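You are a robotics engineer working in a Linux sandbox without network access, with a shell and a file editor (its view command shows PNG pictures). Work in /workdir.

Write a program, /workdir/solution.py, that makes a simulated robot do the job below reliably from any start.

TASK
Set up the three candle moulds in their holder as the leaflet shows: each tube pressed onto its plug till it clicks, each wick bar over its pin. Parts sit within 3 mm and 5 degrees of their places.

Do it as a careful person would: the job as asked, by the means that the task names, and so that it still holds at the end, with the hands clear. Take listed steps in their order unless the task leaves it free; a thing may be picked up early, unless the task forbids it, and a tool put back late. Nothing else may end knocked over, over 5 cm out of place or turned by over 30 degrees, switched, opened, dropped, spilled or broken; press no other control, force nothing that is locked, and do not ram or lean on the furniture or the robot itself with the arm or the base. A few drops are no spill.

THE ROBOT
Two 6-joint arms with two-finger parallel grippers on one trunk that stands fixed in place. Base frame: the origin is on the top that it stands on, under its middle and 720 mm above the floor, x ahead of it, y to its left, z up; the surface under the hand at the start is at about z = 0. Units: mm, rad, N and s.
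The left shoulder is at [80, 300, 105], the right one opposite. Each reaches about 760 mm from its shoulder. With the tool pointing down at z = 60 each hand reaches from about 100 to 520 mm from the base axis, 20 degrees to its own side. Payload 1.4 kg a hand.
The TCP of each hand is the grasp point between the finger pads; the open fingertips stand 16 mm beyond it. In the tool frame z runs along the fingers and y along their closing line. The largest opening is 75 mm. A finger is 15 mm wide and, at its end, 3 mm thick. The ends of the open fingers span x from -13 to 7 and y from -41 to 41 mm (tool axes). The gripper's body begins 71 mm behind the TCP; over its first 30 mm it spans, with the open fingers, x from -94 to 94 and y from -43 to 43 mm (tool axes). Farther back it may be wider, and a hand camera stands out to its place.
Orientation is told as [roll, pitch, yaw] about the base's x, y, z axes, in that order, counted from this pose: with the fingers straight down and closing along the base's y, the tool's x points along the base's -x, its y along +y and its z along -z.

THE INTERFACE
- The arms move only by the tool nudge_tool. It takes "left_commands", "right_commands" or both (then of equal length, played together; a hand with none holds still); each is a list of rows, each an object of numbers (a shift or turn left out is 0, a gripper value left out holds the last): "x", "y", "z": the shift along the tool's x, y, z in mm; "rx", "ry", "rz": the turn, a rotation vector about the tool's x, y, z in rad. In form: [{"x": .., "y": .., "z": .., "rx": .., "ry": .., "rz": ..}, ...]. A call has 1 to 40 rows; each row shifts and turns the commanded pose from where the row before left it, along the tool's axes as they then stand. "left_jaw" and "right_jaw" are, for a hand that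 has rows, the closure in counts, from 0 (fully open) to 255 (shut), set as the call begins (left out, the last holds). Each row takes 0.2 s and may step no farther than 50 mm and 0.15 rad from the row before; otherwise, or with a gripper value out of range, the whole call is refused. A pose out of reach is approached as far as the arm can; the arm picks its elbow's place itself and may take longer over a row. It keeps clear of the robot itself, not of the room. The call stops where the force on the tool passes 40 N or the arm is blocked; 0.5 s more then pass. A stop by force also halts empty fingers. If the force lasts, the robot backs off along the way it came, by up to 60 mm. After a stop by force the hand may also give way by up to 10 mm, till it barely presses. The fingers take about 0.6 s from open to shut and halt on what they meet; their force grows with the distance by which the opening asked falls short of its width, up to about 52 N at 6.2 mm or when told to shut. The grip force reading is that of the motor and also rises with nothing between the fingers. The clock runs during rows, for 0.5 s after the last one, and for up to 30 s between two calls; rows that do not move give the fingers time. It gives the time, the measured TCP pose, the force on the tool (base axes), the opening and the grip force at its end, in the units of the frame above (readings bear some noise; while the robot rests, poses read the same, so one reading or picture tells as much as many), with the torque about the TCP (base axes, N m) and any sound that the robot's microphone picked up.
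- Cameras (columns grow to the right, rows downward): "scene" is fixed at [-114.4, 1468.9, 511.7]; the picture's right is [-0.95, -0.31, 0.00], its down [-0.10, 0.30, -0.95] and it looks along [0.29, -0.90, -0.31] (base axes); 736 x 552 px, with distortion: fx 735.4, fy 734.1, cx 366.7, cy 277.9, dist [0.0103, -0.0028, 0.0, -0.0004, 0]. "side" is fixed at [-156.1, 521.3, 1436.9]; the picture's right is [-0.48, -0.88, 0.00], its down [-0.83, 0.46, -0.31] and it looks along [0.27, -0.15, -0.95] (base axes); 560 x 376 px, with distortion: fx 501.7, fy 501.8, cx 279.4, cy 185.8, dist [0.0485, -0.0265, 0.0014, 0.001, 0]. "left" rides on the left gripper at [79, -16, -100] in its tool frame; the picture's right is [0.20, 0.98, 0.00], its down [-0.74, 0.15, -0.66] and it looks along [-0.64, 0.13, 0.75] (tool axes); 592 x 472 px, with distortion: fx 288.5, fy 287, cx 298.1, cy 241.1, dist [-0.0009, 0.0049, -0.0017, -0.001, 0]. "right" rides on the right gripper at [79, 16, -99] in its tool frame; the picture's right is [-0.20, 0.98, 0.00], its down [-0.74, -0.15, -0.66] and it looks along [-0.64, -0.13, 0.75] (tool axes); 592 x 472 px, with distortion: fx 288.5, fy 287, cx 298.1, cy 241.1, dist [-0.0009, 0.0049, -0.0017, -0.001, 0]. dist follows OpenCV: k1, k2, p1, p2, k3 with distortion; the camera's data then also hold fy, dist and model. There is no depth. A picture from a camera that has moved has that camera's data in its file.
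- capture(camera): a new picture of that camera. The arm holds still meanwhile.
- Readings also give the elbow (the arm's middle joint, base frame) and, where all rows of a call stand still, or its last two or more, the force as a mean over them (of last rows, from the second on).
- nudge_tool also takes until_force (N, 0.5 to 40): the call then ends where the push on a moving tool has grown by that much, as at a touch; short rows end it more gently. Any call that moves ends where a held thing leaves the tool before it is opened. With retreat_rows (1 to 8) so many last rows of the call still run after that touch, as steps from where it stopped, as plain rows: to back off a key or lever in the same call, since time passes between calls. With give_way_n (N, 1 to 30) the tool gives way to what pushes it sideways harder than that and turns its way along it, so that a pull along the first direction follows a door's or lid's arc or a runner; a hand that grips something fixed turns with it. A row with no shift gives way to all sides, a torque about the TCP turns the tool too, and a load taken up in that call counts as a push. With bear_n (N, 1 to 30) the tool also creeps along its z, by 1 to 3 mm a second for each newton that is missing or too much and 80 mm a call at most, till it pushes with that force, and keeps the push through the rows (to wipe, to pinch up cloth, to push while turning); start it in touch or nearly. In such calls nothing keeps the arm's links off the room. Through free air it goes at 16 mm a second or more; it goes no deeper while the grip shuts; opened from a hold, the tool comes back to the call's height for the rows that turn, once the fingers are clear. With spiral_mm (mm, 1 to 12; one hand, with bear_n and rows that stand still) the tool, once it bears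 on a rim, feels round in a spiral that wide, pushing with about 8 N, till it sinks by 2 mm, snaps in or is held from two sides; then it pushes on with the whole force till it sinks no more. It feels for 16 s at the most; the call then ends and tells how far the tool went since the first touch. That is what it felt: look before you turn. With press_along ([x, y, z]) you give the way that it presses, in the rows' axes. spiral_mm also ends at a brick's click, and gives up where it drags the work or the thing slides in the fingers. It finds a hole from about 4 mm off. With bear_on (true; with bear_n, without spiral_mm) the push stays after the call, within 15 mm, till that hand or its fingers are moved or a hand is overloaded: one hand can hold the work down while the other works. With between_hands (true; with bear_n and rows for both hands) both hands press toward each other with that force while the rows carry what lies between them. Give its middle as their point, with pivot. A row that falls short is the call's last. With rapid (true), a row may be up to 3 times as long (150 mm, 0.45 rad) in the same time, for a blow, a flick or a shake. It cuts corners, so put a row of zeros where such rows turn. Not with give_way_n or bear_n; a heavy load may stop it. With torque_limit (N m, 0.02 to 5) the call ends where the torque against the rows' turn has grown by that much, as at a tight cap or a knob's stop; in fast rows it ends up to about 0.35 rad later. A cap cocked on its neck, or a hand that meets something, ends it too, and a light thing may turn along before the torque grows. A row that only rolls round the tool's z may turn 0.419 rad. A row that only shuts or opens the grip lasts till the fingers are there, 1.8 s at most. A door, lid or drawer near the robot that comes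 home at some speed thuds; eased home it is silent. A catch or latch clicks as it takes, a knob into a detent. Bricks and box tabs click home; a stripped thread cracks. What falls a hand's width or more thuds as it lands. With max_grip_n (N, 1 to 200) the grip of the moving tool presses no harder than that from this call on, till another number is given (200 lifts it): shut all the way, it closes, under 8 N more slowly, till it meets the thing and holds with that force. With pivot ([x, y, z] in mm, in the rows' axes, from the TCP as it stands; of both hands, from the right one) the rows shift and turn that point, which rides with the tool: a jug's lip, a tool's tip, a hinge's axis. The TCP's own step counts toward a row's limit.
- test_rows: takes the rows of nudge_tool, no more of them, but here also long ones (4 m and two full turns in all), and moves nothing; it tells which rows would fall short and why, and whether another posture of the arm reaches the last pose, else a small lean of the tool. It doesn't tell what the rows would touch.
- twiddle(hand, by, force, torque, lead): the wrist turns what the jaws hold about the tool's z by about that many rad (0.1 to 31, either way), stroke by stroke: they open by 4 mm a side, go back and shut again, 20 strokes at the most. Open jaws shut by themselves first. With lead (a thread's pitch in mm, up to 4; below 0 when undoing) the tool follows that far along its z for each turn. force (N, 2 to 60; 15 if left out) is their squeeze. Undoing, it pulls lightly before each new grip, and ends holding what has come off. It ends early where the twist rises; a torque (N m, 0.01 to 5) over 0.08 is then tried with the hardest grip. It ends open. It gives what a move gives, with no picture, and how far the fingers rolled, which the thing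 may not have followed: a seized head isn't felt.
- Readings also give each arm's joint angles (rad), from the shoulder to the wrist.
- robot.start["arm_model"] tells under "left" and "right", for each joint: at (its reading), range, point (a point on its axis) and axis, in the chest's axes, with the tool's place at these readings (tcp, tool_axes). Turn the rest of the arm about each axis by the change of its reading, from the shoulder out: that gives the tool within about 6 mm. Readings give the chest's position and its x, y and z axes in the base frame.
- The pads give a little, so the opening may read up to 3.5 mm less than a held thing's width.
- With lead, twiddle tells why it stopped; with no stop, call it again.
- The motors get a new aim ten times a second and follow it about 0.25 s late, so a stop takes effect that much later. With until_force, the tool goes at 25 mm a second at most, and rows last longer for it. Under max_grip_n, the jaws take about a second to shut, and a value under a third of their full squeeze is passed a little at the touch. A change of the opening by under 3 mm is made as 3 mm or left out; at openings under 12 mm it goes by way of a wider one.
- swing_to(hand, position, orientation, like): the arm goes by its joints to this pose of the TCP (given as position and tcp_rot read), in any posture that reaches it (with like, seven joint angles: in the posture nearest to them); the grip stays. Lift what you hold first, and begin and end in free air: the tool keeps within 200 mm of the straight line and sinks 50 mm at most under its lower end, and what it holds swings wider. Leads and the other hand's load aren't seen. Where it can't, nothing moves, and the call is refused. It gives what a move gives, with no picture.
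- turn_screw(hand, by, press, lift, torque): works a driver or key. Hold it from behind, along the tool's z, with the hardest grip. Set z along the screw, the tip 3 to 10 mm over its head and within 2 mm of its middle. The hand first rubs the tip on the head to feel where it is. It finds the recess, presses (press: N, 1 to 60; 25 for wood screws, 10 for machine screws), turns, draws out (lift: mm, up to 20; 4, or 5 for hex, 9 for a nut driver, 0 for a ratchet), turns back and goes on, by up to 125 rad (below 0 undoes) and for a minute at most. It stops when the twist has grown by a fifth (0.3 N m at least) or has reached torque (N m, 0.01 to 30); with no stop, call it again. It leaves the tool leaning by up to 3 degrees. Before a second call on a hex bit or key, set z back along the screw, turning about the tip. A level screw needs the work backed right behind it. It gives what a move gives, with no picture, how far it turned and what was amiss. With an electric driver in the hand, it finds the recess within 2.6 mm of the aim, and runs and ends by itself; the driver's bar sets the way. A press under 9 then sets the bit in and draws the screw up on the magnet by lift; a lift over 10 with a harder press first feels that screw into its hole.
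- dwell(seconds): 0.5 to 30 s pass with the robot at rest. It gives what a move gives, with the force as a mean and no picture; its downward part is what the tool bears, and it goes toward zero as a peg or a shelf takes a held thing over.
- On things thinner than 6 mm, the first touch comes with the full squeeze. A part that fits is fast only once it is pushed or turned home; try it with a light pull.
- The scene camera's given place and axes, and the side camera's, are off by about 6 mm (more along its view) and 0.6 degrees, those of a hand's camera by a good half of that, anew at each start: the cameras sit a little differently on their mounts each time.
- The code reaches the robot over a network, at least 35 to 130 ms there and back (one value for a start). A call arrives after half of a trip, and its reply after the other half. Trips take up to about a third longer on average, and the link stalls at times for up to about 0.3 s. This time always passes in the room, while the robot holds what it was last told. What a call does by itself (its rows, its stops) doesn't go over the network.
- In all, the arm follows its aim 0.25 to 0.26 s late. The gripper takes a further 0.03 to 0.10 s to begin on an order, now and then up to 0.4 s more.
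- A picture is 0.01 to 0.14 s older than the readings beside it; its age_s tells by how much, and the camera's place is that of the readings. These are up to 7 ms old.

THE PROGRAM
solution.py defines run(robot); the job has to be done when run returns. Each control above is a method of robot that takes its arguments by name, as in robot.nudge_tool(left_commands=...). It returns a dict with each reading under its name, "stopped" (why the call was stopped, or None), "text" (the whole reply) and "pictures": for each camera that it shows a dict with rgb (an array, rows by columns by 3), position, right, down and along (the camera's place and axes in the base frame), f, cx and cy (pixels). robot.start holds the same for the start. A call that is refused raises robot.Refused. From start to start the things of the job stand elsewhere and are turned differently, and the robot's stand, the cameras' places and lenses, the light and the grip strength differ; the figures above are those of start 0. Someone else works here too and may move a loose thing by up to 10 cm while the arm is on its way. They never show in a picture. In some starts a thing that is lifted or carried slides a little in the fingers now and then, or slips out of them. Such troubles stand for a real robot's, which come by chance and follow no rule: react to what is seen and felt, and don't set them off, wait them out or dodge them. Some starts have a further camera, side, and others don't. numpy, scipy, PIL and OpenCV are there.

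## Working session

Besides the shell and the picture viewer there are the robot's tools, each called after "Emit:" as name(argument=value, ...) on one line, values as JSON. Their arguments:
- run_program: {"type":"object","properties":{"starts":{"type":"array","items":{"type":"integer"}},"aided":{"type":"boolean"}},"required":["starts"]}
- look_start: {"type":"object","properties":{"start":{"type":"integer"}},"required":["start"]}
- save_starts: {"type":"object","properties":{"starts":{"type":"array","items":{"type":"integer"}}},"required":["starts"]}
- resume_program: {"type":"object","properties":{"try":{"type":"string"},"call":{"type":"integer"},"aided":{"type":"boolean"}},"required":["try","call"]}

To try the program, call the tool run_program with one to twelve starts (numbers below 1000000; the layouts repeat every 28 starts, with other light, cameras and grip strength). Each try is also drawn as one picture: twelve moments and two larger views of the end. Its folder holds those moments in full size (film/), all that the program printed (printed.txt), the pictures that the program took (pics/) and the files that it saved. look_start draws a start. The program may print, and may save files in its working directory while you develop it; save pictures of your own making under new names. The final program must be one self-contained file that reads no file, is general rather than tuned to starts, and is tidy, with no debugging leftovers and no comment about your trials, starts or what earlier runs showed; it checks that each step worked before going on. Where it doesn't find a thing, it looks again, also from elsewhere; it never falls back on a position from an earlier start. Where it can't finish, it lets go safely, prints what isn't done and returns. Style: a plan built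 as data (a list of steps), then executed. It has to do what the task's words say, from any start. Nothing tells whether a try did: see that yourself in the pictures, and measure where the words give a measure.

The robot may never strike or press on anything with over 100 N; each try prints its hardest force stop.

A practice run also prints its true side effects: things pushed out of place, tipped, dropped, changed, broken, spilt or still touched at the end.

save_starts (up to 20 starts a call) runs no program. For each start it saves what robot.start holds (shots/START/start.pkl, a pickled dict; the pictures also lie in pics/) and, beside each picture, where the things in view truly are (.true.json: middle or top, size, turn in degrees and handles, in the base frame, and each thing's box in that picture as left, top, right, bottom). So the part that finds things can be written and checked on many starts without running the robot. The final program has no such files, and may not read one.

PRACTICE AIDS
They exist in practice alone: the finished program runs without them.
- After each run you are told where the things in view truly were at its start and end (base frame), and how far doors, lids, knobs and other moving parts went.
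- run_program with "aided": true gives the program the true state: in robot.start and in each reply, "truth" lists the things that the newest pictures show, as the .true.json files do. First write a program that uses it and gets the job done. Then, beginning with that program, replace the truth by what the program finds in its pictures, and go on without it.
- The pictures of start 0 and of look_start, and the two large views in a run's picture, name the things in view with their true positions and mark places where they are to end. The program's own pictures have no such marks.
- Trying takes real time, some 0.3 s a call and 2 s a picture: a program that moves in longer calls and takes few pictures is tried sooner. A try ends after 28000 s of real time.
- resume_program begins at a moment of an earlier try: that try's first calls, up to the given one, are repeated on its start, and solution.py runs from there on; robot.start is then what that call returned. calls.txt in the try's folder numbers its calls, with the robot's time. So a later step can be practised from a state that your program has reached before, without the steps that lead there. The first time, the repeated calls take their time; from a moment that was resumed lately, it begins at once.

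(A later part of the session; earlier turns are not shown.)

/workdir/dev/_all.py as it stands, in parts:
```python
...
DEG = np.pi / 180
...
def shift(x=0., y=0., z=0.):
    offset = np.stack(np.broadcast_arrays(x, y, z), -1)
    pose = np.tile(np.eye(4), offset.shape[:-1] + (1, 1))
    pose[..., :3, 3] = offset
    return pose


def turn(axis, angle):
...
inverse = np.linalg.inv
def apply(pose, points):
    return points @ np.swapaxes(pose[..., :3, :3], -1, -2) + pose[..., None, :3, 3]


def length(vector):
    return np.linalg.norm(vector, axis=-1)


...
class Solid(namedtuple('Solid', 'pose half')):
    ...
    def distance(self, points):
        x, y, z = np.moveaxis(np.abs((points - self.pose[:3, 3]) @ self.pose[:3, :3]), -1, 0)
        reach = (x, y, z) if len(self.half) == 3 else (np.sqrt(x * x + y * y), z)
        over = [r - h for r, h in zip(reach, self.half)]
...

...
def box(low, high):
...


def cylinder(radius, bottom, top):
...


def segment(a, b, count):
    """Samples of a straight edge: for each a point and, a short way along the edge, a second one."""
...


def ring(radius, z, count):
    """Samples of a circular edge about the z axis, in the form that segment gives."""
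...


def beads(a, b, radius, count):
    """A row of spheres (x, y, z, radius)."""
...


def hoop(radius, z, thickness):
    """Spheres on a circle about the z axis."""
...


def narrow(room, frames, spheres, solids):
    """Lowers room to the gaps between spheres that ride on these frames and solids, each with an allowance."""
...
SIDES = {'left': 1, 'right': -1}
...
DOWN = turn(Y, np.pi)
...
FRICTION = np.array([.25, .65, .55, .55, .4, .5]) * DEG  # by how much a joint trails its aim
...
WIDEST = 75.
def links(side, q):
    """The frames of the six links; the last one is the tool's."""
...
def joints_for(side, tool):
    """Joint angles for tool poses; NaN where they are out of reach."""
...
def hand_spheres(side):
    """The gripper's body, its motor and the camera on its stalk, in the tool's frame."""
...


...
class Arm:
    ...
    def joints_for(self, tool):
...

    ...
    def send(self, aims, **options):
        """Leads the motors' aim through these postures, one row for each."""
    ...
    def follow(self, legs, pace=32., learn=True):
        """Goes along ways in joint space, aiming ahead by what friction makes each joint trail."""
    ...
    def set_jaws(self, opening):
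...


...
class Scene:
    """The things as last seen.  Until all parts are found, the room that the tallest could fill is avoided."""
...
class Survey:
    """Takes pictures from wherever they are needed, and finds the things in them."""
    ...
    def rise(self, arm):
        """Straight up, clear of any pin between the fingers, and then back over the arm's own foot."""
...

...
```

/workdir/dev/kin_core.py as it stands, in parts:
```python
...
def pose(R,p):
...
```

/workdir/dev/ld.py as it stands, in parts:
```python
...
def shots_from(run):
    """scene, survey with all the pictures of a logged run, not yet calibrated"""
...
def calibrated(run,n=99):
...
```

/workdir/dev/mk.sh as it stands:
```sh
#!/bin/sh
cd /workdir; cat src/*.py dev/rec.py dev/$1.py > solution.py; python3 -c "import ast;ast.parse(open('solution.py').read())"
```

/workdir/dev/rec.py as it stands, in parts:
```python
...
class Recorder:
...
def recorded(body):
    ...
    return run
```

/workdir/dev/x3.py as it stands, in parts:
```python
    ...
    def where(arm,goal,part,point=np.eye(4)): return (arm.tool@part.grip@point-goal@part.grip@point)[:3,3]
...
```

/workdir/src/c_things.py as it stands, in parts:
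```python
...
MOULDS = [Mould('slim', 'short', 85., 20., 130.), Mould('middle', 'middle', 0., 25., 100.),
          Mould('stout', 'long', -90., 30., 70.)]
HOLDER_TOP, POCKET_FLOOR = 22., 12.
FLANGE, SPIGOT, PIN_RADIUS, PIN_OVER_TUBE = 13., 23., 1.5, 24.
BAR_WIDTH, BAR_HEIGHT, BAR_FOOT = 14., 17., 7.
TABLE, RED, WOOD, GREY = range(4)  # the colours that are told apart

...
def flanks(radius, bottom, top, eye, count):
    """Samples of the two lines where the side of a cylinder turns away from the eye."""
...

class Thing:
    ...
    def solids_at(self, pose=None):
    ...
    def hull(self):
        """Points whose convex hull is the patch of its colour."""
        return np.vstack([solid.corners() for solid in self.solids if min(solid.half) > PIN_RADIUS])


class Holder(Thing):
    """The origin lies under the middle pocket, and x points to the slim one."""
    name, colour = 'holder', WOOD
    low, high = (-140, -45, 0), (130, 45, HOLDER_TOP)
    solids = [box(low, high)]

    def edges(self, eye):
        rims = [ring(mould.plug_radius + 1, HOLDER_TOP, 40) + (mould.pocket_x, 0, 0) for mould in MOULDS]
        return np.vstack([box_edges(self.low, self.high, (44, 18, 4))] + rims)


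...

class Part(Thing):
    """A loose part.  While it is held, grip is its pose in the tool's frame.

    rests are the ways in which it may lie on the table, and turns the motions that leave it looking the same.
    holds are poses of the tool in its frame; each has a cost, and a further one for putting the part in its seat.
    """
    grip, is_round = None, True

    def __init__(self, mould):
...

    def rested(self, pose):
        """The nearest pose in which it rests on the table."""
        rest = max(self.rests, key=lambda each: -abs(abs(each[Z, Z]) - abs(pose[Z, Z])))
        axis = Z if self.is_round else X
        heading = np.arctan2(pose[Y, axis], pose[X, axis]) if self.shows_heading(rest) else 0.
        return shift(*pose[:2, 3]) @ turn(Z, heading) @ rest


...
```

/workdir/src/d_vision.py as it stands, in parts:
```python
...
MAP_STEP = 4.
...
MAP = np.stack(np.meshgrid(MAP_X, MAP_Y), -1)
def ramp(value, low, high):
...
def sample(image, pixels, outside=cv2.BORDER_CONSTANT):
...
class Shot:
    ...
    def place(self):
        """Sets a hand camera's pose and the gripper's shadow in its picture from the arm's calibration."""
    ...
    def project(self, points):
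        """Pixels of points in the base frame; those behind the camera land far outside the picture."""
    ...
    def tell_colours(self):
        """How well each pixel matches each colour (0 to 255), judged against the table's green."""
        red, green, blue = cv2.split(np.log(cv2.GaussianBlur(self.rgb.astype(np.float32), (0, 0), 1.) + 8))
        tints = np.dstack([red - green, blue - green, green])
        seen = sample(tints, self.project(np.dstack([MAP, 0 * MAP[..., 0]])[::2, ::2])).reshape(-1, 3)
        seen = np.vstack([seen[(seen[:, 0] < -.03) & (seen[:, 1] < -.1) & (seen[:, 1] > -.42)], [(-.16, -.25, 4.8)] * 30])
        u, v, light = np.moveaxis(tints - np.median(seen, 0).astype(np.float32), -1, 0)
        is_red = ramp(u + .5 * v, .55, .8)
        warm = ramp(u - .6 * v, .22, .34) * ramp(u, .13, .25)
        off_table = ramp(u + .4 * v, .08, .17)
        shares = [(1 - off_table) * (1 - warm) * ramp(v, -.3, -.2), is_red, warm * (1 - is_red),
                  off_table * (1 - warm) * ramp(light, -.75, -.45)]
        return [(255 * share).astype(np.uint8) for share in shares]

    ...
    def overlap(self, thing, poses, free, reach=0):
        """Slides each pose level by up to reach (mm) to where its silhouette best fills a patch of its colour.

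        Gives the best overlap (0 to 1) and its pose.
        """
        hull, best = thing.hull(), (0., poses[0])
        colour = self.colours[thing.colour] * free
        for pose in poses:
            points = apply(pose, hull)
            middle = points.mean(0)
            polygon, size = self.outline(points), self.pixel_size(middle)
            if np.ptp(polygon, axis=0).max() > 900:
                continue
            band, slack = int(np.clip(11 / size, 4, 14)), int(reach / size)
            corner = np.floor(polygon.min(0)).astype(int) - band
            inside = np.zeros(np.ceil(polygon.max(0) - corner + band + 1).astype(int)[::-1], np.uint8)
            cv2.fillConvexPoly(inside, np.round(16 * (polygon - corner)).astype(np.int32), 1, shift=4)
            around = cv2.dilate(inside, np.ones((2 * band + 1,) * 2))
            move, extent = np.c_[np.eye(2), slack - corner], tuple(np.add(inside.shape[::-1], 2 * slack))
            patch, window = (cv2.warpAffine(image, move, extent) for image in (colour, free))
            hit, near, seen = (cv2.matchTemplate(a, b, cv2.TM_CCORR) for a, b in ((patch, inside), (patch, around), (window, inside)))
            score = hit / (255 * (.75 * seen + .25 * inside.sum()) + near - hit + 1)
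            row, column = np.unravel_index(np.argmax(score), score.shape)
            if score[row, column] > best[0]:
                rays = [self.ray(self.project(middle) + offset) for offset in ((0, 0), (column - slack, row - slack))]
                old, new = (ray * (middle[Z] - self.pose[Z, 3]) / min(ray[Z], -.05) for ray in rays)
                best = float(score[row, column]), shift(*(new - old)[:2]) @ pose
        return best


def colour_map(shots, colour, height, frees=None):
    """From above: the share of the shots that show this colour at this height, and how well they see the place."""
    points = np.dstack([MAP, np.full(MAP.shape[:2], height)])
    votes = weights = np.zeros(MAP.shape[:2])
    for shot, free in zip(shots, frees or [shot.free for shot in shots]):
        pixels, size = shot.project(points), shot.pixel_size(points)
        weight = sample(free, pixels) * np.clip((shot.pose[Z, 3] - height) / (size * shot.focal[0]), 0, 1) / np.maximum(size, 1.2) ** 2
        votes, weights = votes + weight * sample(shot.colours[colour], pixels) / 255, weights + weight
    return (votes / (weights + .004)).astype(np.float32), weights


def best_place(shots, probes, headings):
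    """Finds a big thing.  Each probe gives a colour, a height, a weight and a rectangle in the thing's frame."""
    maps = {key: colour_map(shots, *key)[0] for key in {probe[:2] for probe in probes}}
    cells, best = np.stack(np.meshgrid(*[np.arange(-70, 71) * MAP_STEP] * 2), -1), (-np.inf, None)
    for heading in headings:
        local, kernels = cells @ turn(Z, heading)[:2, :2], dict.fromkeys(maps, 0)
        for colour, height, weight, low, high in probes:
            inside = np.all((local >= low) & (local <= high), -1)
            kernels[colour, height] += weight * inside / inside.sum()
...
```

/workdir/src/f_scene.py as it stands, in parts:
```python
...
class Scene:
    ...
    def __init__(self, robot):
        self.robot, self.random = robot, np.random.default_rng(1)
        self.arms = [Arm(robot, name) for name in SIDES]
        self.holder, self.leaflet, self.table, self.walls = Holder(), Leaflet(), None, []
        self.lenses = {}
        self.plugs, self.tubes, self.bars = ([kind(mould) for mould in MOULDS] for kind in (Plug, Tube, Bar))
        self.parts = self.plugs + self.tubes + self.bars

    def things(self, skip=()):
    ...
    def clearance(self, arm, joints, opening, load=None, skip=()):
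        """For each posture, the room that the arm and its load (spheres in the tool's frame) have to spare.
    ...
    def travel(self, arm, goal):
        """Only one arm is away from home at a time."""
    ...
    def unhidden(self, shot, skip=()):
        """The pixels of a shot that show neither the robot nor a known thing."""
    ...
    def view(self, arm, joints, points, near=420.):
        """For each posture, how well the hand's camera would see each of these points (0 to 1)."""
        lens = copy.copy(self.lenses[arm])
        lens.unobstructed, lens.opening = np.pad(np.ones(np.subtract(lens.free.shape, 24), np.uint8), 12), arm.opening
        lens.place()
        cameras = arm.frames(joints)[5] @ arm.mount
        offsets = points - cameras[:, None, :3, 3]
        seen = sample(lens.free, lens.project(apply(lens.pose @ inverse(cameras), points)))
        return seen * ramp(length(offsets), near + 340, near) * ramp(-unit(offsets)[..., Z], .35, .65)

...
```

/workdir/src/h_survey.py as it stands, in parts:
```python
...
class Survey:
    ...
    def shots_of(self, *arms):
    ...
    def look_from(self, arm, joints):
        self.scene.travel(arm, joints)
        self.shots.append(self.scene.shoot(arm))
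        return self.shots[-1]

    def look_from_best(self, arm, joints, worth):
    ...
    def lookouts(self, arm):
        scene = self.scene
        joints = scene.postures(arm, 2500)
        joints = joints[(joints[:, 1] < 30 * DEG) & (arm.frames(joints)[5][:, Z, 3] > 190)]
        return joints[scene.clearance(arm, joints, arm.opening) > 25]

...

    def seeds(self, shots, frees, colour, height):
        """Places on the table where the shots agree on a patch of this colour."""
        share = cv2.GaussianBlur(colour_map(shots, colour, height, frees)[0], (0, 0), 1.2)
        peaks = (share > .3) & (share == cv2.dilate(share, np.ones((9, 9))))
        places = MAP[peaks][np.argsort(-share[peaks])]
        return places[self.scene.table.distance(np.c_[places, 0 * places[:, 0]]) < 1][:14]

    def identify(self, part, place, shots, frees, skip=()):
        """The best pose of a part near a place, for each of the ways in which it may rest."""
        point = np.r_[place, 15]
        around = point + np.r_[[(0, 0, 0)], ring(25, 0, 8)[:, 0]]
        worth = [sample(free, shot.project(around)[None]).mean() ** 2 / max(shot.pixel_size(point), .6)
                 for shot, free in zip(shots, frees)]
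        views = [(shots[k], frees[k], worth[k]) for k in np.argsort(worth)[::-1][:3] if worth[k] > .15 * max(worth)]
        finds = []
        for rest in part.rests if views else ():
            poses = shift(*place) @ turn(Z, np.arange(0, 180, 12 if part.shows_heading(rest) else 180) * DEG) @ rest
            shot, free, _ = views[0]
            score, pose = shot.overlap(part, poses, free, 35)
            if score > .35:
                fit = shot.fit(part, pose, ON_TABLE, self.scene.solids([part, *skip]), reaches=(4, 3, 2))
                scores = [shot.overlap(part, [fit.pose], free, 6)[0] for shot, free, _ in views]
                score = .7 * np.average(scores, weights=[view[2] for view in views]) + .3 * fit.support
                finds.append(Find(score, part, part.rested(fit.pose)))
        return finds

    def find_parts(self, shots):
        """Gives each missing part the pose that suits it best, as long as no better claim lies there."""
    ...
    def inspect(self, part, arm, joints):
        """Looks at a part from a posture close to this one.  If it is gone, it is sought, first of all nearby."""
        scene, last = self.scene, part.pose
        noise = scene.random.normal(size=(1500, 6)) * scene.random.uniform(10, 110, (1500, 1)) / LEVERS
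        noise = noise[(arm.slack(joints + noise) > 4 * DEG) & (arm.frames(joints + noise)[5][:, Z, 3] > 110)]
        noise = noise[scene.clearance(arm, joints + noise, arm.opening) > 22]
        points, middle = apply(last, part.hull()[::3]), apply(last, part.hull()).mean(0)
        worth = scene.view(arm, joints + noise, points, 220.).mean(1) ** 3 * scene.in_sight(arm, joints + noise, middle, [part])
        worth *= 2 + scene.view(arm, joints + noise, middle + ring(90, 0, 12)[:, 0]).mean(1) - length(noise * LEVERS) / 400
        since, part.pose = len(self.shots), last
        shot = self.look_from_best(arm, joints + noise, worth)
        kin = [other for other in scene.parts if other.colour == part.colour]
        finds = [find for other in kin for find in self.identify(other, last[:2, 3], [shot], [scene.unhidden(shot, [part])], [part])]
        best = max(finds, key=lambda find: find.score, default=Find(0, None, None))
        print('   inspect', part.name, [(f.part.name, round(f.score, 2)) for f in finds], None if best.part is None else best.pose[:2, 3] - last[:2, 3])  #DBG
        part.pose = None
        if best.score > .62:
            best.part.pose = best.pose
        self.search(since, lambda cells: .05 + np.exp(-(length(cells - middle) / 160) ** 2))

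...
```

Emit:
run_program(starts=[4])

```text
start 4: the program ran to its end; ended at 74 s after 43 calls; force stops 0; side effects: none; picture: runs/013_start4/film.png
truly, at the start (base frame, mm): slim mould plug middle [522.0, 232.0, 84.0], turned -51.0 degrees; short wick bar middle [85.0, 123.0, 9.0], turned -15.0 degrees; middle mould plug middle [692.0, 373.0, 69.0], turned 131.0 degrees; middle wick bar middle [142.0, 199.0, 9.0], turned 67.0 degrees; stout mould plug middle [605.0, 326.0, 54.0], turned 175.0 degrees; long wick bar middle [267.0, 235.0, 9.0], turned -161.0 degrees; slim mould tube middle [399.0, 119.0, 18.0], turned -138.0 degrees; middle mould tube middle [292.0, -6.0, 23.0], turned 150.0 degrees; stout mould tube middle [188.0, -89.0, 27.0], turned -7.0 degrees; leaflet middle [703.0, 111.0, 133.0], turned -126.0 degrees
truly, at the end (base frame, mm): slim mould plug middle [522.0, 232.0, 84.0], turned -51.0 degrees; short wick bar middle [85.0, 123.0, 9.0], turned -15.0 degrees; middle mould plug middle [692.0, 373.0, 69.0], turned 131.0 degrees; middle wick bar middle [142.0, 199.0, 9.0], turned 67.0 degrees; stout mould plug middle [605.0, 326.0, 54.0], turned 175.0 degrees; long wick bar middle [267.0, 235.0, 9.0], turned -161.0 degrees; slim mould tube middle [399.0, 119.0, 18.0], turned -138.0 degrees; middle mould tube middle [292.0, -6.0, 23.0], turned 150.0 degrees; stout mould tube middle [188.0, -89.0, 27.0], turned -7.0 degrees; leaflet middle [703.0, 111.0, 133.0], turned -126.0 degrees
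.25 0.34 0.6 ]
+.1 39.8 q [-0.16 -0.08 -0.45  0.06 -0.33 -0.41] trail [0.26 0.18 0.55 0.04 0.43 0.51]
+.1 40.6 q [-0.16 -0.1  -0.22  0.03 -0.39 -0.45] trail [0.36 0.3  0.42 0.17 0.59 0.65]
+.1 41.5 q [-0.03 -0.17  0.22 -0.04 -0.2  -0.08] trail [0.33 0.47 0.08 0.34 0.5  0.38]
+.1 42.3 q [-0.03 -0.05  0.14  0.19 -0.24 -0.16] trail [0.43 0.45 0.26 0.21 0.64 0.56]
+.1 43.1 q [ 0.28 -0.1   0.37  0.14  0.25  0.21] trail [0.22 0.6  0.13 0.36 0.25 0.29]
+.1 43.9 q [ 0.3  -0.12  0.64  0.14  0.28  0.14] trail [ 0.3   0.72 -0.04  0.46  0.32  0.46]
+.1 44.7 q [0.4  0.04 0.62 0.27 0.28 0.27] trail [0.3  0.66 0.08 0.43 0.42 0.43]
+.1 45.5 q [0.42 0.57 0.72 0.68 0.31 0.22] trail [0.38 0.23 0.08 0.12 0.49 0.58]
-.15 46.4 q [0.34 0.51 0.73 0.59 0.24 0.13] trail [ 0.31  0.14 -0.08  0.06  0.41  0.52]
-.15 47.2 q [0.28 0.52 0.72 0.59 0.24 0.13] trail [ 0.22 -0.02 -0.22 -0.09  0.26  0.37]
-.15 48.0 q [0.17 0.52 0.66 0.62 0.19 0.14] trail [ 0.18 -0.17 -0.31 -0.27  0.16  0.21]
-.15 48.8 q [0.18 0.5  0.62 0.59 0.25 0.13] trail [ 0.02 -0.3  -0.42 -0.39 -0.05  0.07]
-.15 49.6 q [0.05 0.41 0.36 0.29 0.18 0.18] trail [-0.   -0.36 -0.31 -0.24 -0.13 -0.13]
-.15 50.4 q [-0.06  0.47  0.07  0.31  0.17  0.16] trail [-0.04 -0.57 -0.17 -0.41 -0.27 -0.26]
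-.15 51.2 q [-0.24  0.22  0.05  0.04  0.09 -0.12] trail [-0.01 -0.47 -0.3  -0.29 -0.34 -0.13]
-.15 52.0 q [-0.34  0.07  0.07 -0.17 -0.12 -0.41] trail [-0.06 -0.47 -0.47 -0.23 -0.28  0.01]
-.15 52.9 q [-0.53  0.1  -0.38 -0.2  -0.12 -0.42] trail [-0.02 -0.65 -0.17 -0.35 -0.43 -0.13]
-.15 53.7 q [-0.81  0.07 -0.47 -0.18 -0.49 -0.72] trail [ 0.11 -0.77 -0.23 -0.52 -0.21  0.02]
-.15 54.5 q [-0.93 -0.16 -0.43 -0.58 -0.46 -0.69] trail [ 0.08 -0.69 -0.42 -0.27 -0.39 -0.16]
-.15 55.3 q [-0.96 -0.34 -0.52 -0.65 -0.71 -0.83] trail [-0.04 -0.66 -0.48 -0.35 -0.29 -0.17]
  cap [-0.97 -0.24 -0.73 -0.55 -0.61 -0.76] 0.126
dwell 2 58.0 q [-0.98 -0.34 -0.55 -0.65 -0.69 -0.86] trail [-0.02 -0.66 -0.45 -0.35 -0.31 -0.14]
dwell 2 60.6 q [-1.   -0.37 -0.53 -0.69 -0.7  -0.77] trail [ 0.   -0.63 -0.47 -0.31 -0.3  -0.23]
dither 64.8 q [-0.18 -0.04  0.18 -0.11 -0.04 -0.26] trail [ 0.18  0.04 -0.18  0.11  0.04  0.26]
  cap [-0.1   0.09 -0.17  0.15  0.11 -0.12] 0.114
dither 69.2 q [-0.11 -0.    0.23 -0.03 -0.05 -0.4 ] trail [ 0.11  0.   -0.23  0.03  0.05  0.4 ]
  cap [-0.09  0.04  0.02  0.08  0.03 -0.36] 0.116
dither 73.5 q [-0.13  0.11  0.12  0.28 -0.09 -0.37] trail [ 0.13 -0.11 -0.12 -0.28  0.09  0.37]
  cap [-0.05  0.16 -0.05  0.38  0.06 -0.2 ] 0.108
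calls 44 cpu 0
```

```bash
cd /workdir && cat runs/013_start4/printed.txt | head -30
```

```text
{'position': array([322.2, 280.7, 212.8]), 'right': array([-0.21,  0.98, -0.  ]), 'down': array([0.75, 0.16, 0.65]), 'along': array([ 0.63,  0.13, -0.76]), 'f': 288.5, 'cx': 298.1, 'cy': 241.1, 'fy': 287.0, 'dist': array([-0.,  0., -0., -0.,  0.]), 'model': 'radial', 'age_s': 0.128}
mount [ 1.04  0.    3.08  0.05 -0.03 -0.01]
moved 9.9 q [-0.25 -0.37 -0.73 -0.33 -0.29 -0.64] trail [0.25 0.37 0.73 0.33 0.29 0.64]
  cap [-0.19 -0.28 -0.95 -0.19 -0.22 -0.57] 0.128
  cap [-0.2  -0.28 -0.95 -0.18 -0.22 -0.57] 0.105
dwell 0.5 11.2 q [-0.26 -0.29 -0.79 -0.24 -0.35 -0.62] trail [0.26 0.29 0.79 0.24 0.35 0.62]
dwell 0.5 12.3 q [-0.25 -0.32 -0.74 -0.26 -0.34 -0.62] trail [0.25 0.32 0.74 0.26 0.34 0.62]
dwell 0.5 13.4 q [-0.25 -0.32 -0.72 -0.29 -0.34 -0.62] trail [0.25 0.32 0.72 0.29 0.34 0.62]
dwell 1 15.1 q [-0.2  -0.28 -0.76 -0.22 -0.25 -0.63] trail [0.2  0.28 0.76 0.22 0.25 0.63]
dwell 2 17.7 q [-0.21 -0.26 -0.72 -0.23 -0.28 -0.63] trail [0.21 0.26 0.72 0.23 0.28 0.63]
dwell 5 23.4 q [-0.17 -0.33 -0.56 -0.34 -0.26 -0.59] trail [0.17 0.33 0.56 0.34 0.26 0.59]
dwell 15 39.0 q [-0.16 -0.22 -0.52 -0.25 -0.34 -0.6 ] trail [0.16 0.22 0.52 0.25 0.34 0.6 ]
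+.1 39.8 q [-0.16 -0.08 -0.45  0.06 -0.33 -0.41] trail [0.26 0.18 0.55 0.04 0.43 0.51]
+.1 40.6 q [-0.16 -0.1  -0.22  0.03 -0.39 -0.45] trail [0.36 0.3  0.42 0.17 0.59 0.65]
+.1 41.5 q [-0.03 -0.17  0.22 -0.04 -0.2  -0.08] trail [0.33 0.47 0.08 0.34 0.5  0.38]
+.1 42.3 q [-0.03 -0.05  0.14  0.19 -0.24 -0.16] trail [0.43 0.45 0.26 0.21 0.64 0.56]
+.1 43.1 q [ 0.28 -0.1   0.37  0.14  0.25  0.21] trail [0.22 0.6  0.13 0.36 0.25 0.29]
+.1 43.9 q [ 0.3  -0.12  0.64  0.14  0.28  0.14] trail [ 0.3   0.72 -0.04  0.46  0.32  0.46]
+.1 44.7 q [0.4  0.04 0.62 0.27 0.28 0.27] trail [0.3  0.66 0.08 0.43 0.42 0.43]
+.1 45.5 q [0.42 0.57 0.72 0.68 0.31 0.22] trail [0.38 0.23 0.08 0.12 0.49 0.58]
-.15 46.4 q [0.34 0.51 0.73 0.59 0.24 0.13] trail [ 0.31  0.14 -0.08  0.06  0.41  0.52]
-.15 47.2 q [0.28 0.52 0.72 0.59 0.24 0.13] trail [ 0.22 -0.02 -0.22 -0.09  0.26  0.37]
-.15 48.0 q [0.17 0.52 0.66 0.62 0.19 0.14] trail [ 0.18 -0.17 -0.31 -0.27  0.16  0.21]
-.15 48.8 q [0.18 0.5  0.62 0.59 0.25 0.13] trail [ 0.02 -0.3  -0.42 -0.39 -0.05  0.07]
-.15 49.6 q [0.05 0.41 0.36 0.29 0.18 0.18] trail [-0.   -0.36 -0.31 -0.24 -0.13 -0.13]
-.15 50.4 q [-0.06  0.47  0.07  0.31  0.17  0.16] trail [-0.04 -0.57 -0.17 -0.41 -0.27 -0.26]
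-.15 51.2 q [-0.24  0.22  0.05  0.04  0.09 -0.12] trail [-0.01 -0.47 -0.3  -0.29 -0.34 -0.13]
-.15 52.0 q [-0.34  0.07  0.07 -0.17 -0.12 -0.41] trail [-0.06 -0.47 -0.47 -0.23 -0.28  0.01]
-.15 52.9 q [-0.53  0.1  -0.38 -0.2  -0.12 -0.42] trail [-0.02 -0.65 -0.17 -0.35 -0.43 -0.13]
-.15 53.7 q [-0.81  0.07 -0.47 -0.18 -0.49 -0.72] trail [ 0.11 -0.77 -0.23 -0.52 -0.21  0.02]
```

```bash
cd /workdir && cat > dev/x4.py <<'E'
def body(robot):
    scene=Scene(robot);sv=Survey(scene)
    arm=scene.arms[0];sv.rise(arm)
    for q0 in (np.array([20,12,92,55,80,30])*DEG,np.array([45,22,80,50,100,-70])*DEG):
        arm.follow([np.linspace(arm.joints,q0,9)])
        goal=links(1,q0)[5];print('goal',goal[:3,3])
        down=q0-joints_for(1,shift(z=8)@goal);print('down',down/DEG)
        sign=np.where(down<0,-1,1)
        for name,size,n in (('slow',1.5,6),('mid',1.5,3),('fast',1.5,1),('big',2.5,4),('plain',0,3)):
            errs=[]
            for k in range(7):
                aim=q0+sign*FRICTION
                up=q0-sign*np.maximum(np.abs(down),size*DEG)-sign*FRICTION
                if not size: aim=q0+sign*FRICTION*(np.abs(down)>.2*DEG);up=q0-down-sign*FRICTION*(np.abs(down)>.2*DEG)
                arm.send(np.vstack([up,up,np.linspace(up+2*sign*FRICTION*(size>0),aim,n+1)[1:],aim]))
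                errs.append(np.r_[(links(1,arm.read)[5]-goal)[:3,3],(arm.read-q0)/DEG])
            errs=np.array(errs);print(name,'mean',errs.mean(0),'sd',errs.std(0))
run=recorded(body)
E
dev/mk.sh x4
```

```text
(no output)
```

Emit:
run_program(starts=[4])

```text
start 4: the program ran to its end; ended at 146 s after 74 calls; force stops 0; side effects: none; picture: runs/014_start4/film.png
truly, at the start (base frame, mm): slim mould plug middle [522.0, 232.0, 84.0], turned -51.0 degrees; short wick bar middle [85.0, 123.0, 9.0], turned -15.0 degrees; middle mould plug middle [692.0, 373.0, 69.0], turned 131.0 degrees; middle wick bar middle [142.0, 199.0, 9.0], turned 67.0 degrees; stout mould plug middle [605.0, 326.0, 54.0], turned 175.0 degrees; long wick bar middle [267.0, 235.0, 9.0], turned -161.0 degrees; slim mould tube middle [399.0, 119.0, 18.0], turned -138.0 degrees; middle mould tube middle [292.0, -6.0, 23.0], turned 150.0 degrees; stout mould tube middle [188.0, -89.0, 27.0], turned -7.0 degrees; leaflet middle [703.0, 111.0, 133.0], turned -126.0 degrees
truly, at the end (base frame, mm): slim mould plug middle [522.0, 232.0, 84.0], turned -51.0 degrees; short wick bar middle [85.0, 123.0, 9.0], turned -15.0 degrees; middle mould plug middle [692.0, 373.0, 69.0], turned 131.0 degrees; middle wick bar middle [142.0, 199.0, 9.0], turned 67.0 degrees; stout mould plug middle [605.0, 326.0, 54.0], turned 175.0 degrees; long wick bar middle [267.0, 235.0, 9.0], turned -161.0 degrees; slim mould tube middle [399.0, 119.0, 18.0], turned -138.0 degrees; middle mould tube middle [292.0, -6.0, 23.0], turned 150.0 degrees; stout mould tube middle [188.0, -89.0, 27.0], turned -7.0 degrees; leaflet middle [703.0, 111.0, 133.0], turned -126.0 degrees
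goal [395.48 124.11 130.16]
down [ 0.   -0.02  1.84 -1.82  0.    0.  ]
slow mean [-0.69 -0.57 -1.66  0.05  0.27  0.    0.13 -0.13  0.14] sd [0.45 0.16 0.36 0.07 0.15 0.21 0.22 0.12 0.06]
mid mean [-0.85 -0.87 -2.2   0.12  0.12  0.34 -0.22 -0.07  0.22] sd [0.57 0.37 0.6  0.07 0.25 0.34 0.26 0.09 0.12]
fast mean [ 0.39 -0.51 -2.64  0.05  0.29  0.21 -0.31  0.05  0.23] sd [0.26 0.63 0.72 0.14 0.08 0.19 0.15 0.15 0.14]
big mean [-1.86 -1.31 -0.99  0.23 -0.08  0.3  -0.02 -0.04  0.33] sd [0.2  0.23 0.39 0.07 0.1  0.12 0.11 0.15 0.1 ]
plain mean [-2.12 -1.25 -2.43  0.21 -0.14  0.73 -0.39 -0.1   0.36] sd [0.42 0.24 0.7  0.04 0.08 0.16 0.08 0.03 0.04]
goal [438.73  19.7  146.91]
down [ 0.   -0.09  1.94 -1.85  0.    0.  ]
slow mean [-2.06 -1.81 -3.15  0.35  0.2   0.3  -0.17  0.07  0.38] sd [0.41 0.45 0.57 0.13 0.16 0.24 0.26 0.21 0.1 ]
mid mean [-2.33 -1.91 -3.12  0.42  0.05  0.59 -0.47  0.22  0.53] sd [0.45 0.33 0.25 0.04 0.16 0.23 0.21 0.11 0.11]
fast mean [-2.87 -0.97 -5.16  0.36 -0.11  1.2  -0.8   0.1   0.42] sd [0.63 0.65 1.09 0.11 0.09 0.14 0.14 0.09 0.19]
big mean [-1.86 -1.54 -3.66  0.29  0.11  0.57 -0.43  0.01  0.29] sd [0.57 0.38 0.52 0.05 0.15 0.16 0.13 0.12 0.12]
plain mean [-0.76 -0.81 -6.06  0.16  0.1   1.19 -1.13  0.07  0.08] sd [0.31 0.2  0.71 0.04 0.05 0.12 0.07 0.05 0.06]
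calls 75 cpu 0
```

```bash
cd /workdir && git init -q . 2>/dev/null; printf 'runs\nshots\npics\nstart0\n*.pkl\n__pycache__\n' > .gitignore; git add -A >/dev/null 2>&1; git -c user.name=a -c user.email=a@b commit -qm wip 2>&1 | tail -1
python3 - <<'E'
import re
p='src/c_things.py';s=open(p).read()
a=s.index('class Part(Thing):')
head=s[:a].replace('HOLDER_TOP, POCKET_FLOOR = 22., 12.','HOLDER_TOP, POCKET_FLOOR, TUBE_WALL = 22., 14., 1.5').replace('TABLE, RED, WOOD, GREY = range(4)  # the colours that are told apart','TABLE, RED, WOOD, GREY, GLINT = range(5)  # the colours that are told apart; GLINT is a thin bright line\nHolds = namedtuple(\'Holds\', \'poses widths costs seat_costs\')')
head=head.replace("    name, colour = 'holder', WOOD\n","    name, colour, seat = 'holder', WOOD, np.eye(4)\n")
tail='''class Stack(Thing):
    """Things in their seats, taken as one.  Its frame is the holder's."""

    def __init__(self, *things):
        self.things, self.name = things, things[-1].name
        self.solids = [solid for thing in things for solid in thing.solids_at(thing.seat)]

    def edges(self, eye):
        return np.vstack([apply(thing.seat, thing.edges(apply(inverse(thing.seat), eye[None])[0])) for thing in self.things])


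class Part(Thing):
    """A loose part.  While it is held, grip is its pose in the tool's frame.

    rests are the ways in which it may lie on the table, and turns the motions that leave it looking the same.
    holds are poses of the tool in its frame; each has a cost, and a further one for putting the part in its seat.
    seat is its place in the holder's frame, on the stack called base.  It comes down there from the height lift,
    and its tip meets the base at the height entry unless it is lined up.
    """
    grip, is_round, is_seated, tip, release = None, True, False, np.eye(4), 0.

    def __init__(self, mould):
        self.mould, self.tube_radius = mould, mould.plug_radius - 2.5

    def holds_across(self, width, heights, tilts, ahead, heading=0.):
        """The fingers close on its z axis, this far beyond the TCP, and lean away from the camera by the tilt."""
        height, tilt = np.array(list(itertools.product(heights, tilts))).T
        poses = turn(Z, heading) @ shift(z=height) @ turn(Y, -tilt * DEG) @ DOWN @ shift(z=-ahead)
        room = np.full(len(poses), 50.)
        for side in SIDES.values():
            narrow(room, poses, hand_spheres(side), [(solid, 0) for solid in self.solids])
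        return Holds(*(column[room > 3] for column in (poses, np.full(len(poses), width), *self.judge(height, tilt))))

    def spheres(self, pose):
        return np.c_[apply(pose, self.beads[:, :3]), self.beads[:, 3]]

    def shows_heading(self, pose):
        """Whether a turn about the vertical changes it."""
        return not self.is_round or abs(pose[Z, Z]) < .9

    def shows_rim_only(self, pose):
        return False

    def rested(self, pose):
        """The nearest pose in which it rests on the table."""
        rest = max(self.rests, key=lambda each: -abs(abs(each[Z, Z]) - abs(pose[Z, Z])))
        axis = Z if self.is_round else X
        heading = np.arctan2(pose[Y, axis], pose[X, axis]) if self.shows_heading(rest) else 0.
        return shift(*pose[:2, 3]) @ turn(Z, heading) @ rest


def only(allowed, cost):
    return np.where(allowed, cost, np.inf)


class Plug(Part):
    """The origin is the middle of its underside, and z runs up the pin."""
    colour, lift, entry = RED, 35., HOLDER_TOP - POCKET_FLOOR
    turns = turn(Z, np.arange(0, 360, 15) * DEG)

    def __init__(self, mould, holder):
        super().__init__(mould)
        self.name, self.seat, self.base = f'{mould.name} plug', shift(mould.pocket_x, 0, POCKET_FLOOR), Stack(holder)
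        self.height = FLANGE + mould.tube_length + PIN_OVER_TUBE
        radius = mould.plug_radius
        self.solids = [cylinder(radius, 0, FLANGE), cylinder(radius - 4.5, FLANGE, 20), cylinder(radius - 6, 20, SPIGOT),
                       cylinder(PIN_RADIUS, SPIGOT, self.height)]
        self.beads = np.vstack([hoop(radius - 8, 10, 11), beads((0, 0, 20), (0, 0, self.height), 4, 20)])
        self.rests = [np.eye(4)]
        self.holds = self.holds_across(2 * PIN_RADIUS, self.height - np.array([15, 35, 55]), range(-50, 81, 10), 0)

    def judge(self, height, tilt):
        return height / 40, only((tilt > -35) & (tilt < 45), np.abs(tilt - 12) / 12)

    def edges(self, eye):
        radius = self.mould.plug_radius
        return np.vstack([ring(radius, 1, 48), ring(radius, FLANGE, 48), ring(radius - 4.5, 20, 48),
                          flanks(radius, 2, FLANGE - 1, eye, 5), flanks(PIN_RADIUS, 30, self.height - 24, eye, 14),
                          flanks(PIN_RADIUS, self.height - 24, self.height - 2, eye, 8)])


class Tube(Part):
    """The origin is its middle, and z is its axis."""
    colour, entry = GREY, SPIGOT - FLANGE
    turns = np.vstack([Plug.turns, Plug.turns @ DOWN])

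    def __init__(self, plug):
        super().__init__(plug.mould)
        self.name, self.half = f'{self.mould.name} tube', self.mould.tube_length / 2
        self.seat, self.base = plug.seat @ shift(z=FLANGE + self.half), Stack(*plug.base.things, plug)
        self.lift, self.tip = 2 * self.half + PIN_OVER_TUBE + 15, shift(z=-self.half)
        self.solids = [cylinder(self.tube_radius, -self.half, self.half)]
        self.beads = np.vstack([hoop(self.tube_radius - 6, z, 8) for z in np.linspace(5 - self.half, self.half - 5, 9)])
        self.rests = [shift(z=self.half), shift(z=self.tube_radius) @ turn(Y, np.pi / 2)]
        self.holds = self.holds_across(2 * self.tube_radius, np.arange(self.half - 16, -4, -11.), range(-90, 91, 8), 5)

    def judge(self, height, tilt):
        return np.abs(height) / 40, only((tilt > 0) & (tilt < 40) & (self.half - height < 52), np.abs(tilt - 14) / 6)

    def shows_rim_only(self, pose):
        """Standing, its side mirrors the table."""
        return not self.shows_heading(pose)

    def edges(self, eye):
        return np.vstack([ring(self.tube_radius - wall, z, 48) for z in (-self.half, self.half) for wall in (0, TUBE_WALL)]
                         + [flanks(self.tube_radius, 2 - self.half, self.half - 2, eye, 30)])


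class Bar(Part):
    """The origin lies under the hole, level with the soles of its feet, and x runs along it."""
    colour, is_round, lift, entry, release = WOOD, False, PIN_OVER_TUBE + 22, PIN_OVER_TUBE, 3.
    turns, tip = turn(Z, np.array([0, np.pi])), shift(z=BAR_FOOT)

    def __init__(self, plug, tube):
        super().__init__(plug.mould)
        self.name = f'{self.mould.bar_name} bar'
        self.seat, self.base = tube.seat @ shift(z=tube.half - BAR_FOOT), Stack(plug, tube)
        x, y = self.tube_radius + 9.5, BAR_WIDTH / 2
        self.solids = [box((-x, -y, BAR_FOOT), (x, y, BAR_HEIGHT)),
                       box((-x, -y, 0), (8 - x, y, BAR_FOOT)), box((x - 8, -y, 0), (x, y, BAR_FOOT))]
        self.beads = beads((6 - x, 0, 9), (x - 6, 0, 9), 11, 8)
        self.rests = [np.eye(4)]
        profile = [(-x, 0), (-x, BAR_HEIGHT), (x, BAR_HEIGHT), (x, 0), (x - 8, 0), (x - 8, BAR_FOOT), (8 - x, BAR_FOOT), (8 - x, 0)]
        lines = [((a[0], side, a[1]), (b[0], side, b[1])) for side in (-y, y) for a, b in zip(profile, np.roll(profile, 1, 0))]
        lines += [((a[0], -y, a[1]), (a[0], y, a[1])) for a in profile[:4]]
        self.samples = np.vstack([segment(a, b, int(length(np.subtract(a, b)) ** .5 * 2)) for a, b in lines]
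                                 + [ring(2.3, BAR_HEIGHT, 12)])
        tilts = range(-30, 56, 5)
        by_sides, by_ends = self.holds_across(2 * y, [15], tilts, 10), self.holds_across(2 * x, [12], tilts, 10, np.pi / 2)
        self.holds = Holds(*map(np.concatenate, zip(by_sides, by_ends))) if 2 * x < WIDEST - 8 else by_sides

    def judge(self, height, tilt):
        return np.abs(tilt - 10) / 15, 0 * tilt

    def edges(self, eye):
        return self.samples


'''
open(p,'w').write(head+tail)

p='src/d_vision.py';s=open(p).read()
s=s.replace("""        shares = [(1 - off_table) * (1 - warm) * ramp(v, -.3, -.2), is_red, warm * (1 - is_red),
                  off_table * (1 - warm) * ramp(light, -.75, -.45)]
""","""        pale = np.log(cv2.GaussianBlur(self.rgb[..., ::2].mean(2, dtype=np.float32), (0, 0), .6) + 12)
        ridge = cv2.morphologyEx(pale, cv2.MORPH_TOPHAT, cv2.getStructuringElement(cv2.MORPH_ELLIPSE, (9, 9)))
        shares = [(1 - off_table) * (1 - warm) * ramp(v, -.3, -.2), is_red, warm * (1 - is_red),
                  off_table * (1 - warm) * ramp(light, -.75, -.45), ramp(cv2.dilate(ridge, np.ones((3, 3))), .1, .3)]
""")
s=s.replace("""        hull, best = thing.hull(), (0., poses[0])
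""","""        if thing.shows_rim_only(poses[0]):
            return self.rim_overlap(thing, poses[0], free, reach)
        hull, best = thing.hull(), (0., poses[0])
""")
s=s.replace("""        return best


def colour_map""","""        return best

    def rim_overlap(self, tube, pose, free, reach):
        \"\"\"Like overlap, for the glint on the rim of a standing tube.\"\"\"
        rim, beside = rim_pattern(tube, 1.)
        steps = np.arange(-(len(rim) // 2) - int(reach), len(rim) // 2 + int(reach) + 1.)
        pixels = self.project(pose[:3, 3] + np.dstack(np.meshgrid(steps, steps, tube.half)))
        glint, window = (sample(image, pixels).astype(np.float32) for image in (self.colours[GLINT] * free, free))
        hit, near, seen = (cv2.matchTemplate(a, b, cv2.TM_CCORR) for a, b in ((glint, rim), (glint, beside), (window, rim)))
        score = (hit - .7 * near) / (255 * (.75 * seen + .25))
        row, column = np.unravel_index(np.argmax(score), score.shape)
        return float(score[row, column]), shift(column - int(reach), row - int(reach)) @ pose


def rim_pattern(tube, step):
    \"\"\"Weights for a tube's rim, and for the bands beside it, on a grid with this step.\"\"\"
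    steps = step * np.arange(-int((tube.tube_radius + 9) / step), int((tube.tube_radius + 9) / step) + 1)
    away = np.abs(np.hypot(steps, steps[:, None]) - tube.tube_radius + TUBE_WALL / 2)
    return [(band / band.sum()).astype(np.float32) for band in (ramp(away, step, 0), (away > 6) & (away < 9.5))]


def colour_map""")
open(p,'w').write(s)
p='src/c_things.py';s=open(p).read()
s=s.replace("""    def shows_rim_only(self, pose):
        return False

    def rested""","    def rested")
s=s.replace("""if min(solid.half) > PIN_RADIUS])
""","""if min(solid.half) > PIN_RADIUS])

    def shows_rim_only(self, pose):
        return False
""")
open(p,'w').write(s)

p='src/f_scene.py';s=open(p).read()
s=s.replace("""        self.plugs, self.tubes, self.bars = ([kind(mould) for mould in MOULDS] for kind in (Plug, Tube, Bar))
""","""        self.plugs = [Plug(mould, self.holder) for mould in MOULDS]
        self.tubes = [Tube(plug) for plug in self.plugs]
        self.bars = [Bar(plug, tube) for plug, tube in zip(self.plugs, self.tubes)]
""")
s=s.replace("np.uint8), 12), arm.opening","np.uint8), 12), WIDEST")
open(p,'w').write(s)

p='src/h_survey.py';s=open(p).read()
s=s.replace("""        self.scene.travel(arm, joints)
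        self.shots.append""","""        self.scene.travel(arm, joints)
        if arm.opening < WIDEST - 3:
            arm.set_jaws(WIDEST)
        self.shots.append""")
s=s.replace("scene.clearance(arm, joints, arm.opening) > 25","scene.clearance(arm, joints, WIDEST) > 25").replace("scene.clearance(arm, joints + noise, arm.opening) > 22","scene.clearance(arm, joints + noise, WIDEST) > 22")
a=s.index('    def seeds(');b=s.index('    def identify(')
s=s[:a]+'''    def peaks(self, share):
        """Places on the table where a map is highest."""
        peaks = (share > .3) & (share == cv2.dilate(share, np.ones((9, 9))))
        places = MAP[peaks][np.argsort(-share[peaks])]
        return places[self.scene.table.distance(np.c_[places, 0 * places[:, 0]]) < 1][:14]

    def seeds(self, shots, frees):
        """Places where the shots agree on what may be a missing part, each with the parts that it could be."""
        scene = self.scene
        for parts, height in ((scene.plugs, 12), (scene.tubes, 28), (scene.bars, 13)):
            if any(part.pose is None for part in parts):
                share = cv2.GaussianBlur(colour_map(shots, parts[0].colour, height, frees)[0], (0, 0), 1.2)
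                yield from ((place, parts) for place in self.peaks(share))
        for tube in scene.tubes:
            if tube.pose is None:
                pattern = np.subtract(*rim_pattern(tube, MAP_STEP))
                share = cv2.filter2D(colour_map(shots, GLINT, 2 * tube.half, frees)[0], -1, 1.5 * pattern)
                yield from ((place, scene.tubes) for place in self.peaks(share)[:3])

'''+s[b:]
s=s.replace("""        finds = []
        for parts, height in ((scene.plugs, 12), (scene.tubes, 28), (scene.bars, 13)):
            if any(part.pose is None for part in parts):
                finds += [find for place in self.seeds(shots, frees, parts[0].colour, height)
                          for part in parts for find in self.identify(part, place, shots, frees)]
        self.finds = finds
""","""        finds = [find for place, parts in self.seeds(shots, frees) for part in parts if not part.is_seated
                 for find in self.identify(part, place, shots, frees)]
        self.finds = finds  #DBG
""")
open(p,'w').write(s)
E
cat > dev/t.py <<'E'
from ld import *
scene,sv=shots_from('011_start0');allshots=sv.shots
scene,sv=calibrated('011_start0',20)
import copy
late=[s for s in allshots if s.call>=114 and s.arm and s.arm.name=='left']
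for s in late: s.arm=scene.arms[0];s.place()
sv.find_parts(sv.shots_of(*scene.arms));print([(p.name,None if p.pose is None else p.pose[:2,3].round()) for p in scene.parts])
scene.tubes[2].pose=None
for s in late[:3]:
    print(s.call,[(f.part.name,round(f.pose[2,2]),round(f.score,2),f.pose[:2,3]) for t in scene.tubes for f in sv.identify(t,np.array([160,-78.]),[s],[scene.unhidden(s)])])
t=time.time();frees=[scene.unhidden(s) for s in late]
print([(p,len(q)) for p,q in sv.seeds(late,frees)],time.time()-t)
sv.find_parts(late);print(scene.tubes[2].pose,[(f.part.name,round(f.pose[2,2]),round(f.score,2),f.pose[:2,3]) for f in sv.finds])
E
python3 dev/t.py
```

```text
bash: line 92: git: command not found
[('slim plug', array([136., 514.])), ('middle plug', array([279., 547.])), ('stout plug', array([305., 679.])), ('slim tube', array([200.,  63.])), ('middle tube', array([417., 287.])), ('stout tube', array([ 401., -236.])), ('short bar', array([173., 145.])), ('middle bar', array([201., 301.])), ('long bar', array([438.,  81.]))]
114 [('middle tube', 1, np.float64(0.55), array([137.02, -81.03])), ('stout tube', 1, np.float64(0.77), array([160.75, -75.78]))]
116 [('slim tube', 1, np.float64(0.38), array([156.3 , -47.45])), ('middle tube', 1, np.float64(0.5), array([154.93, -63.5 ])), ('stout tube', 1, np.float64(0.92), array([160.34, -76.53]))]
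118 [('middle tube', 1, np.float64(0.71), array([138.61, -60.32])), ('stout tube', 1, np.float64(0.91), array([157.57, -76.48]))]
[(array([348., 332.]), 3), (array([328.,  40.]), 3), (array([260.,  20.]), 3), (array([ 168., -124.]), 3), (array([ 212., -100.]), 3), (array([180., -68.]), 3), (array([156., -68.]), 3), (array([160., -76.]), 3)] 0.2736959457397461
[[  1.     0.     0.   160.75]
 [  0.     1.     0.   -75.78]
 [  0.     0.     1.    35.  ]
 [  0.     0.     0.     1.  ]] [('stout tube', 1, np.float64(0.77), array([160.75, -75.78])), ('middle tube', 1, np.float64(0.43), array([137.02, -81.03])), ('stout tube', 1, np.float64(0.75), array([160.75, -75.78])), ('middle tube', 1, np.float64(0.42), array([137.02, -81.03])), ('stout tube', 1, np.float64(0.77), array([160.75, -75.78]))]
```

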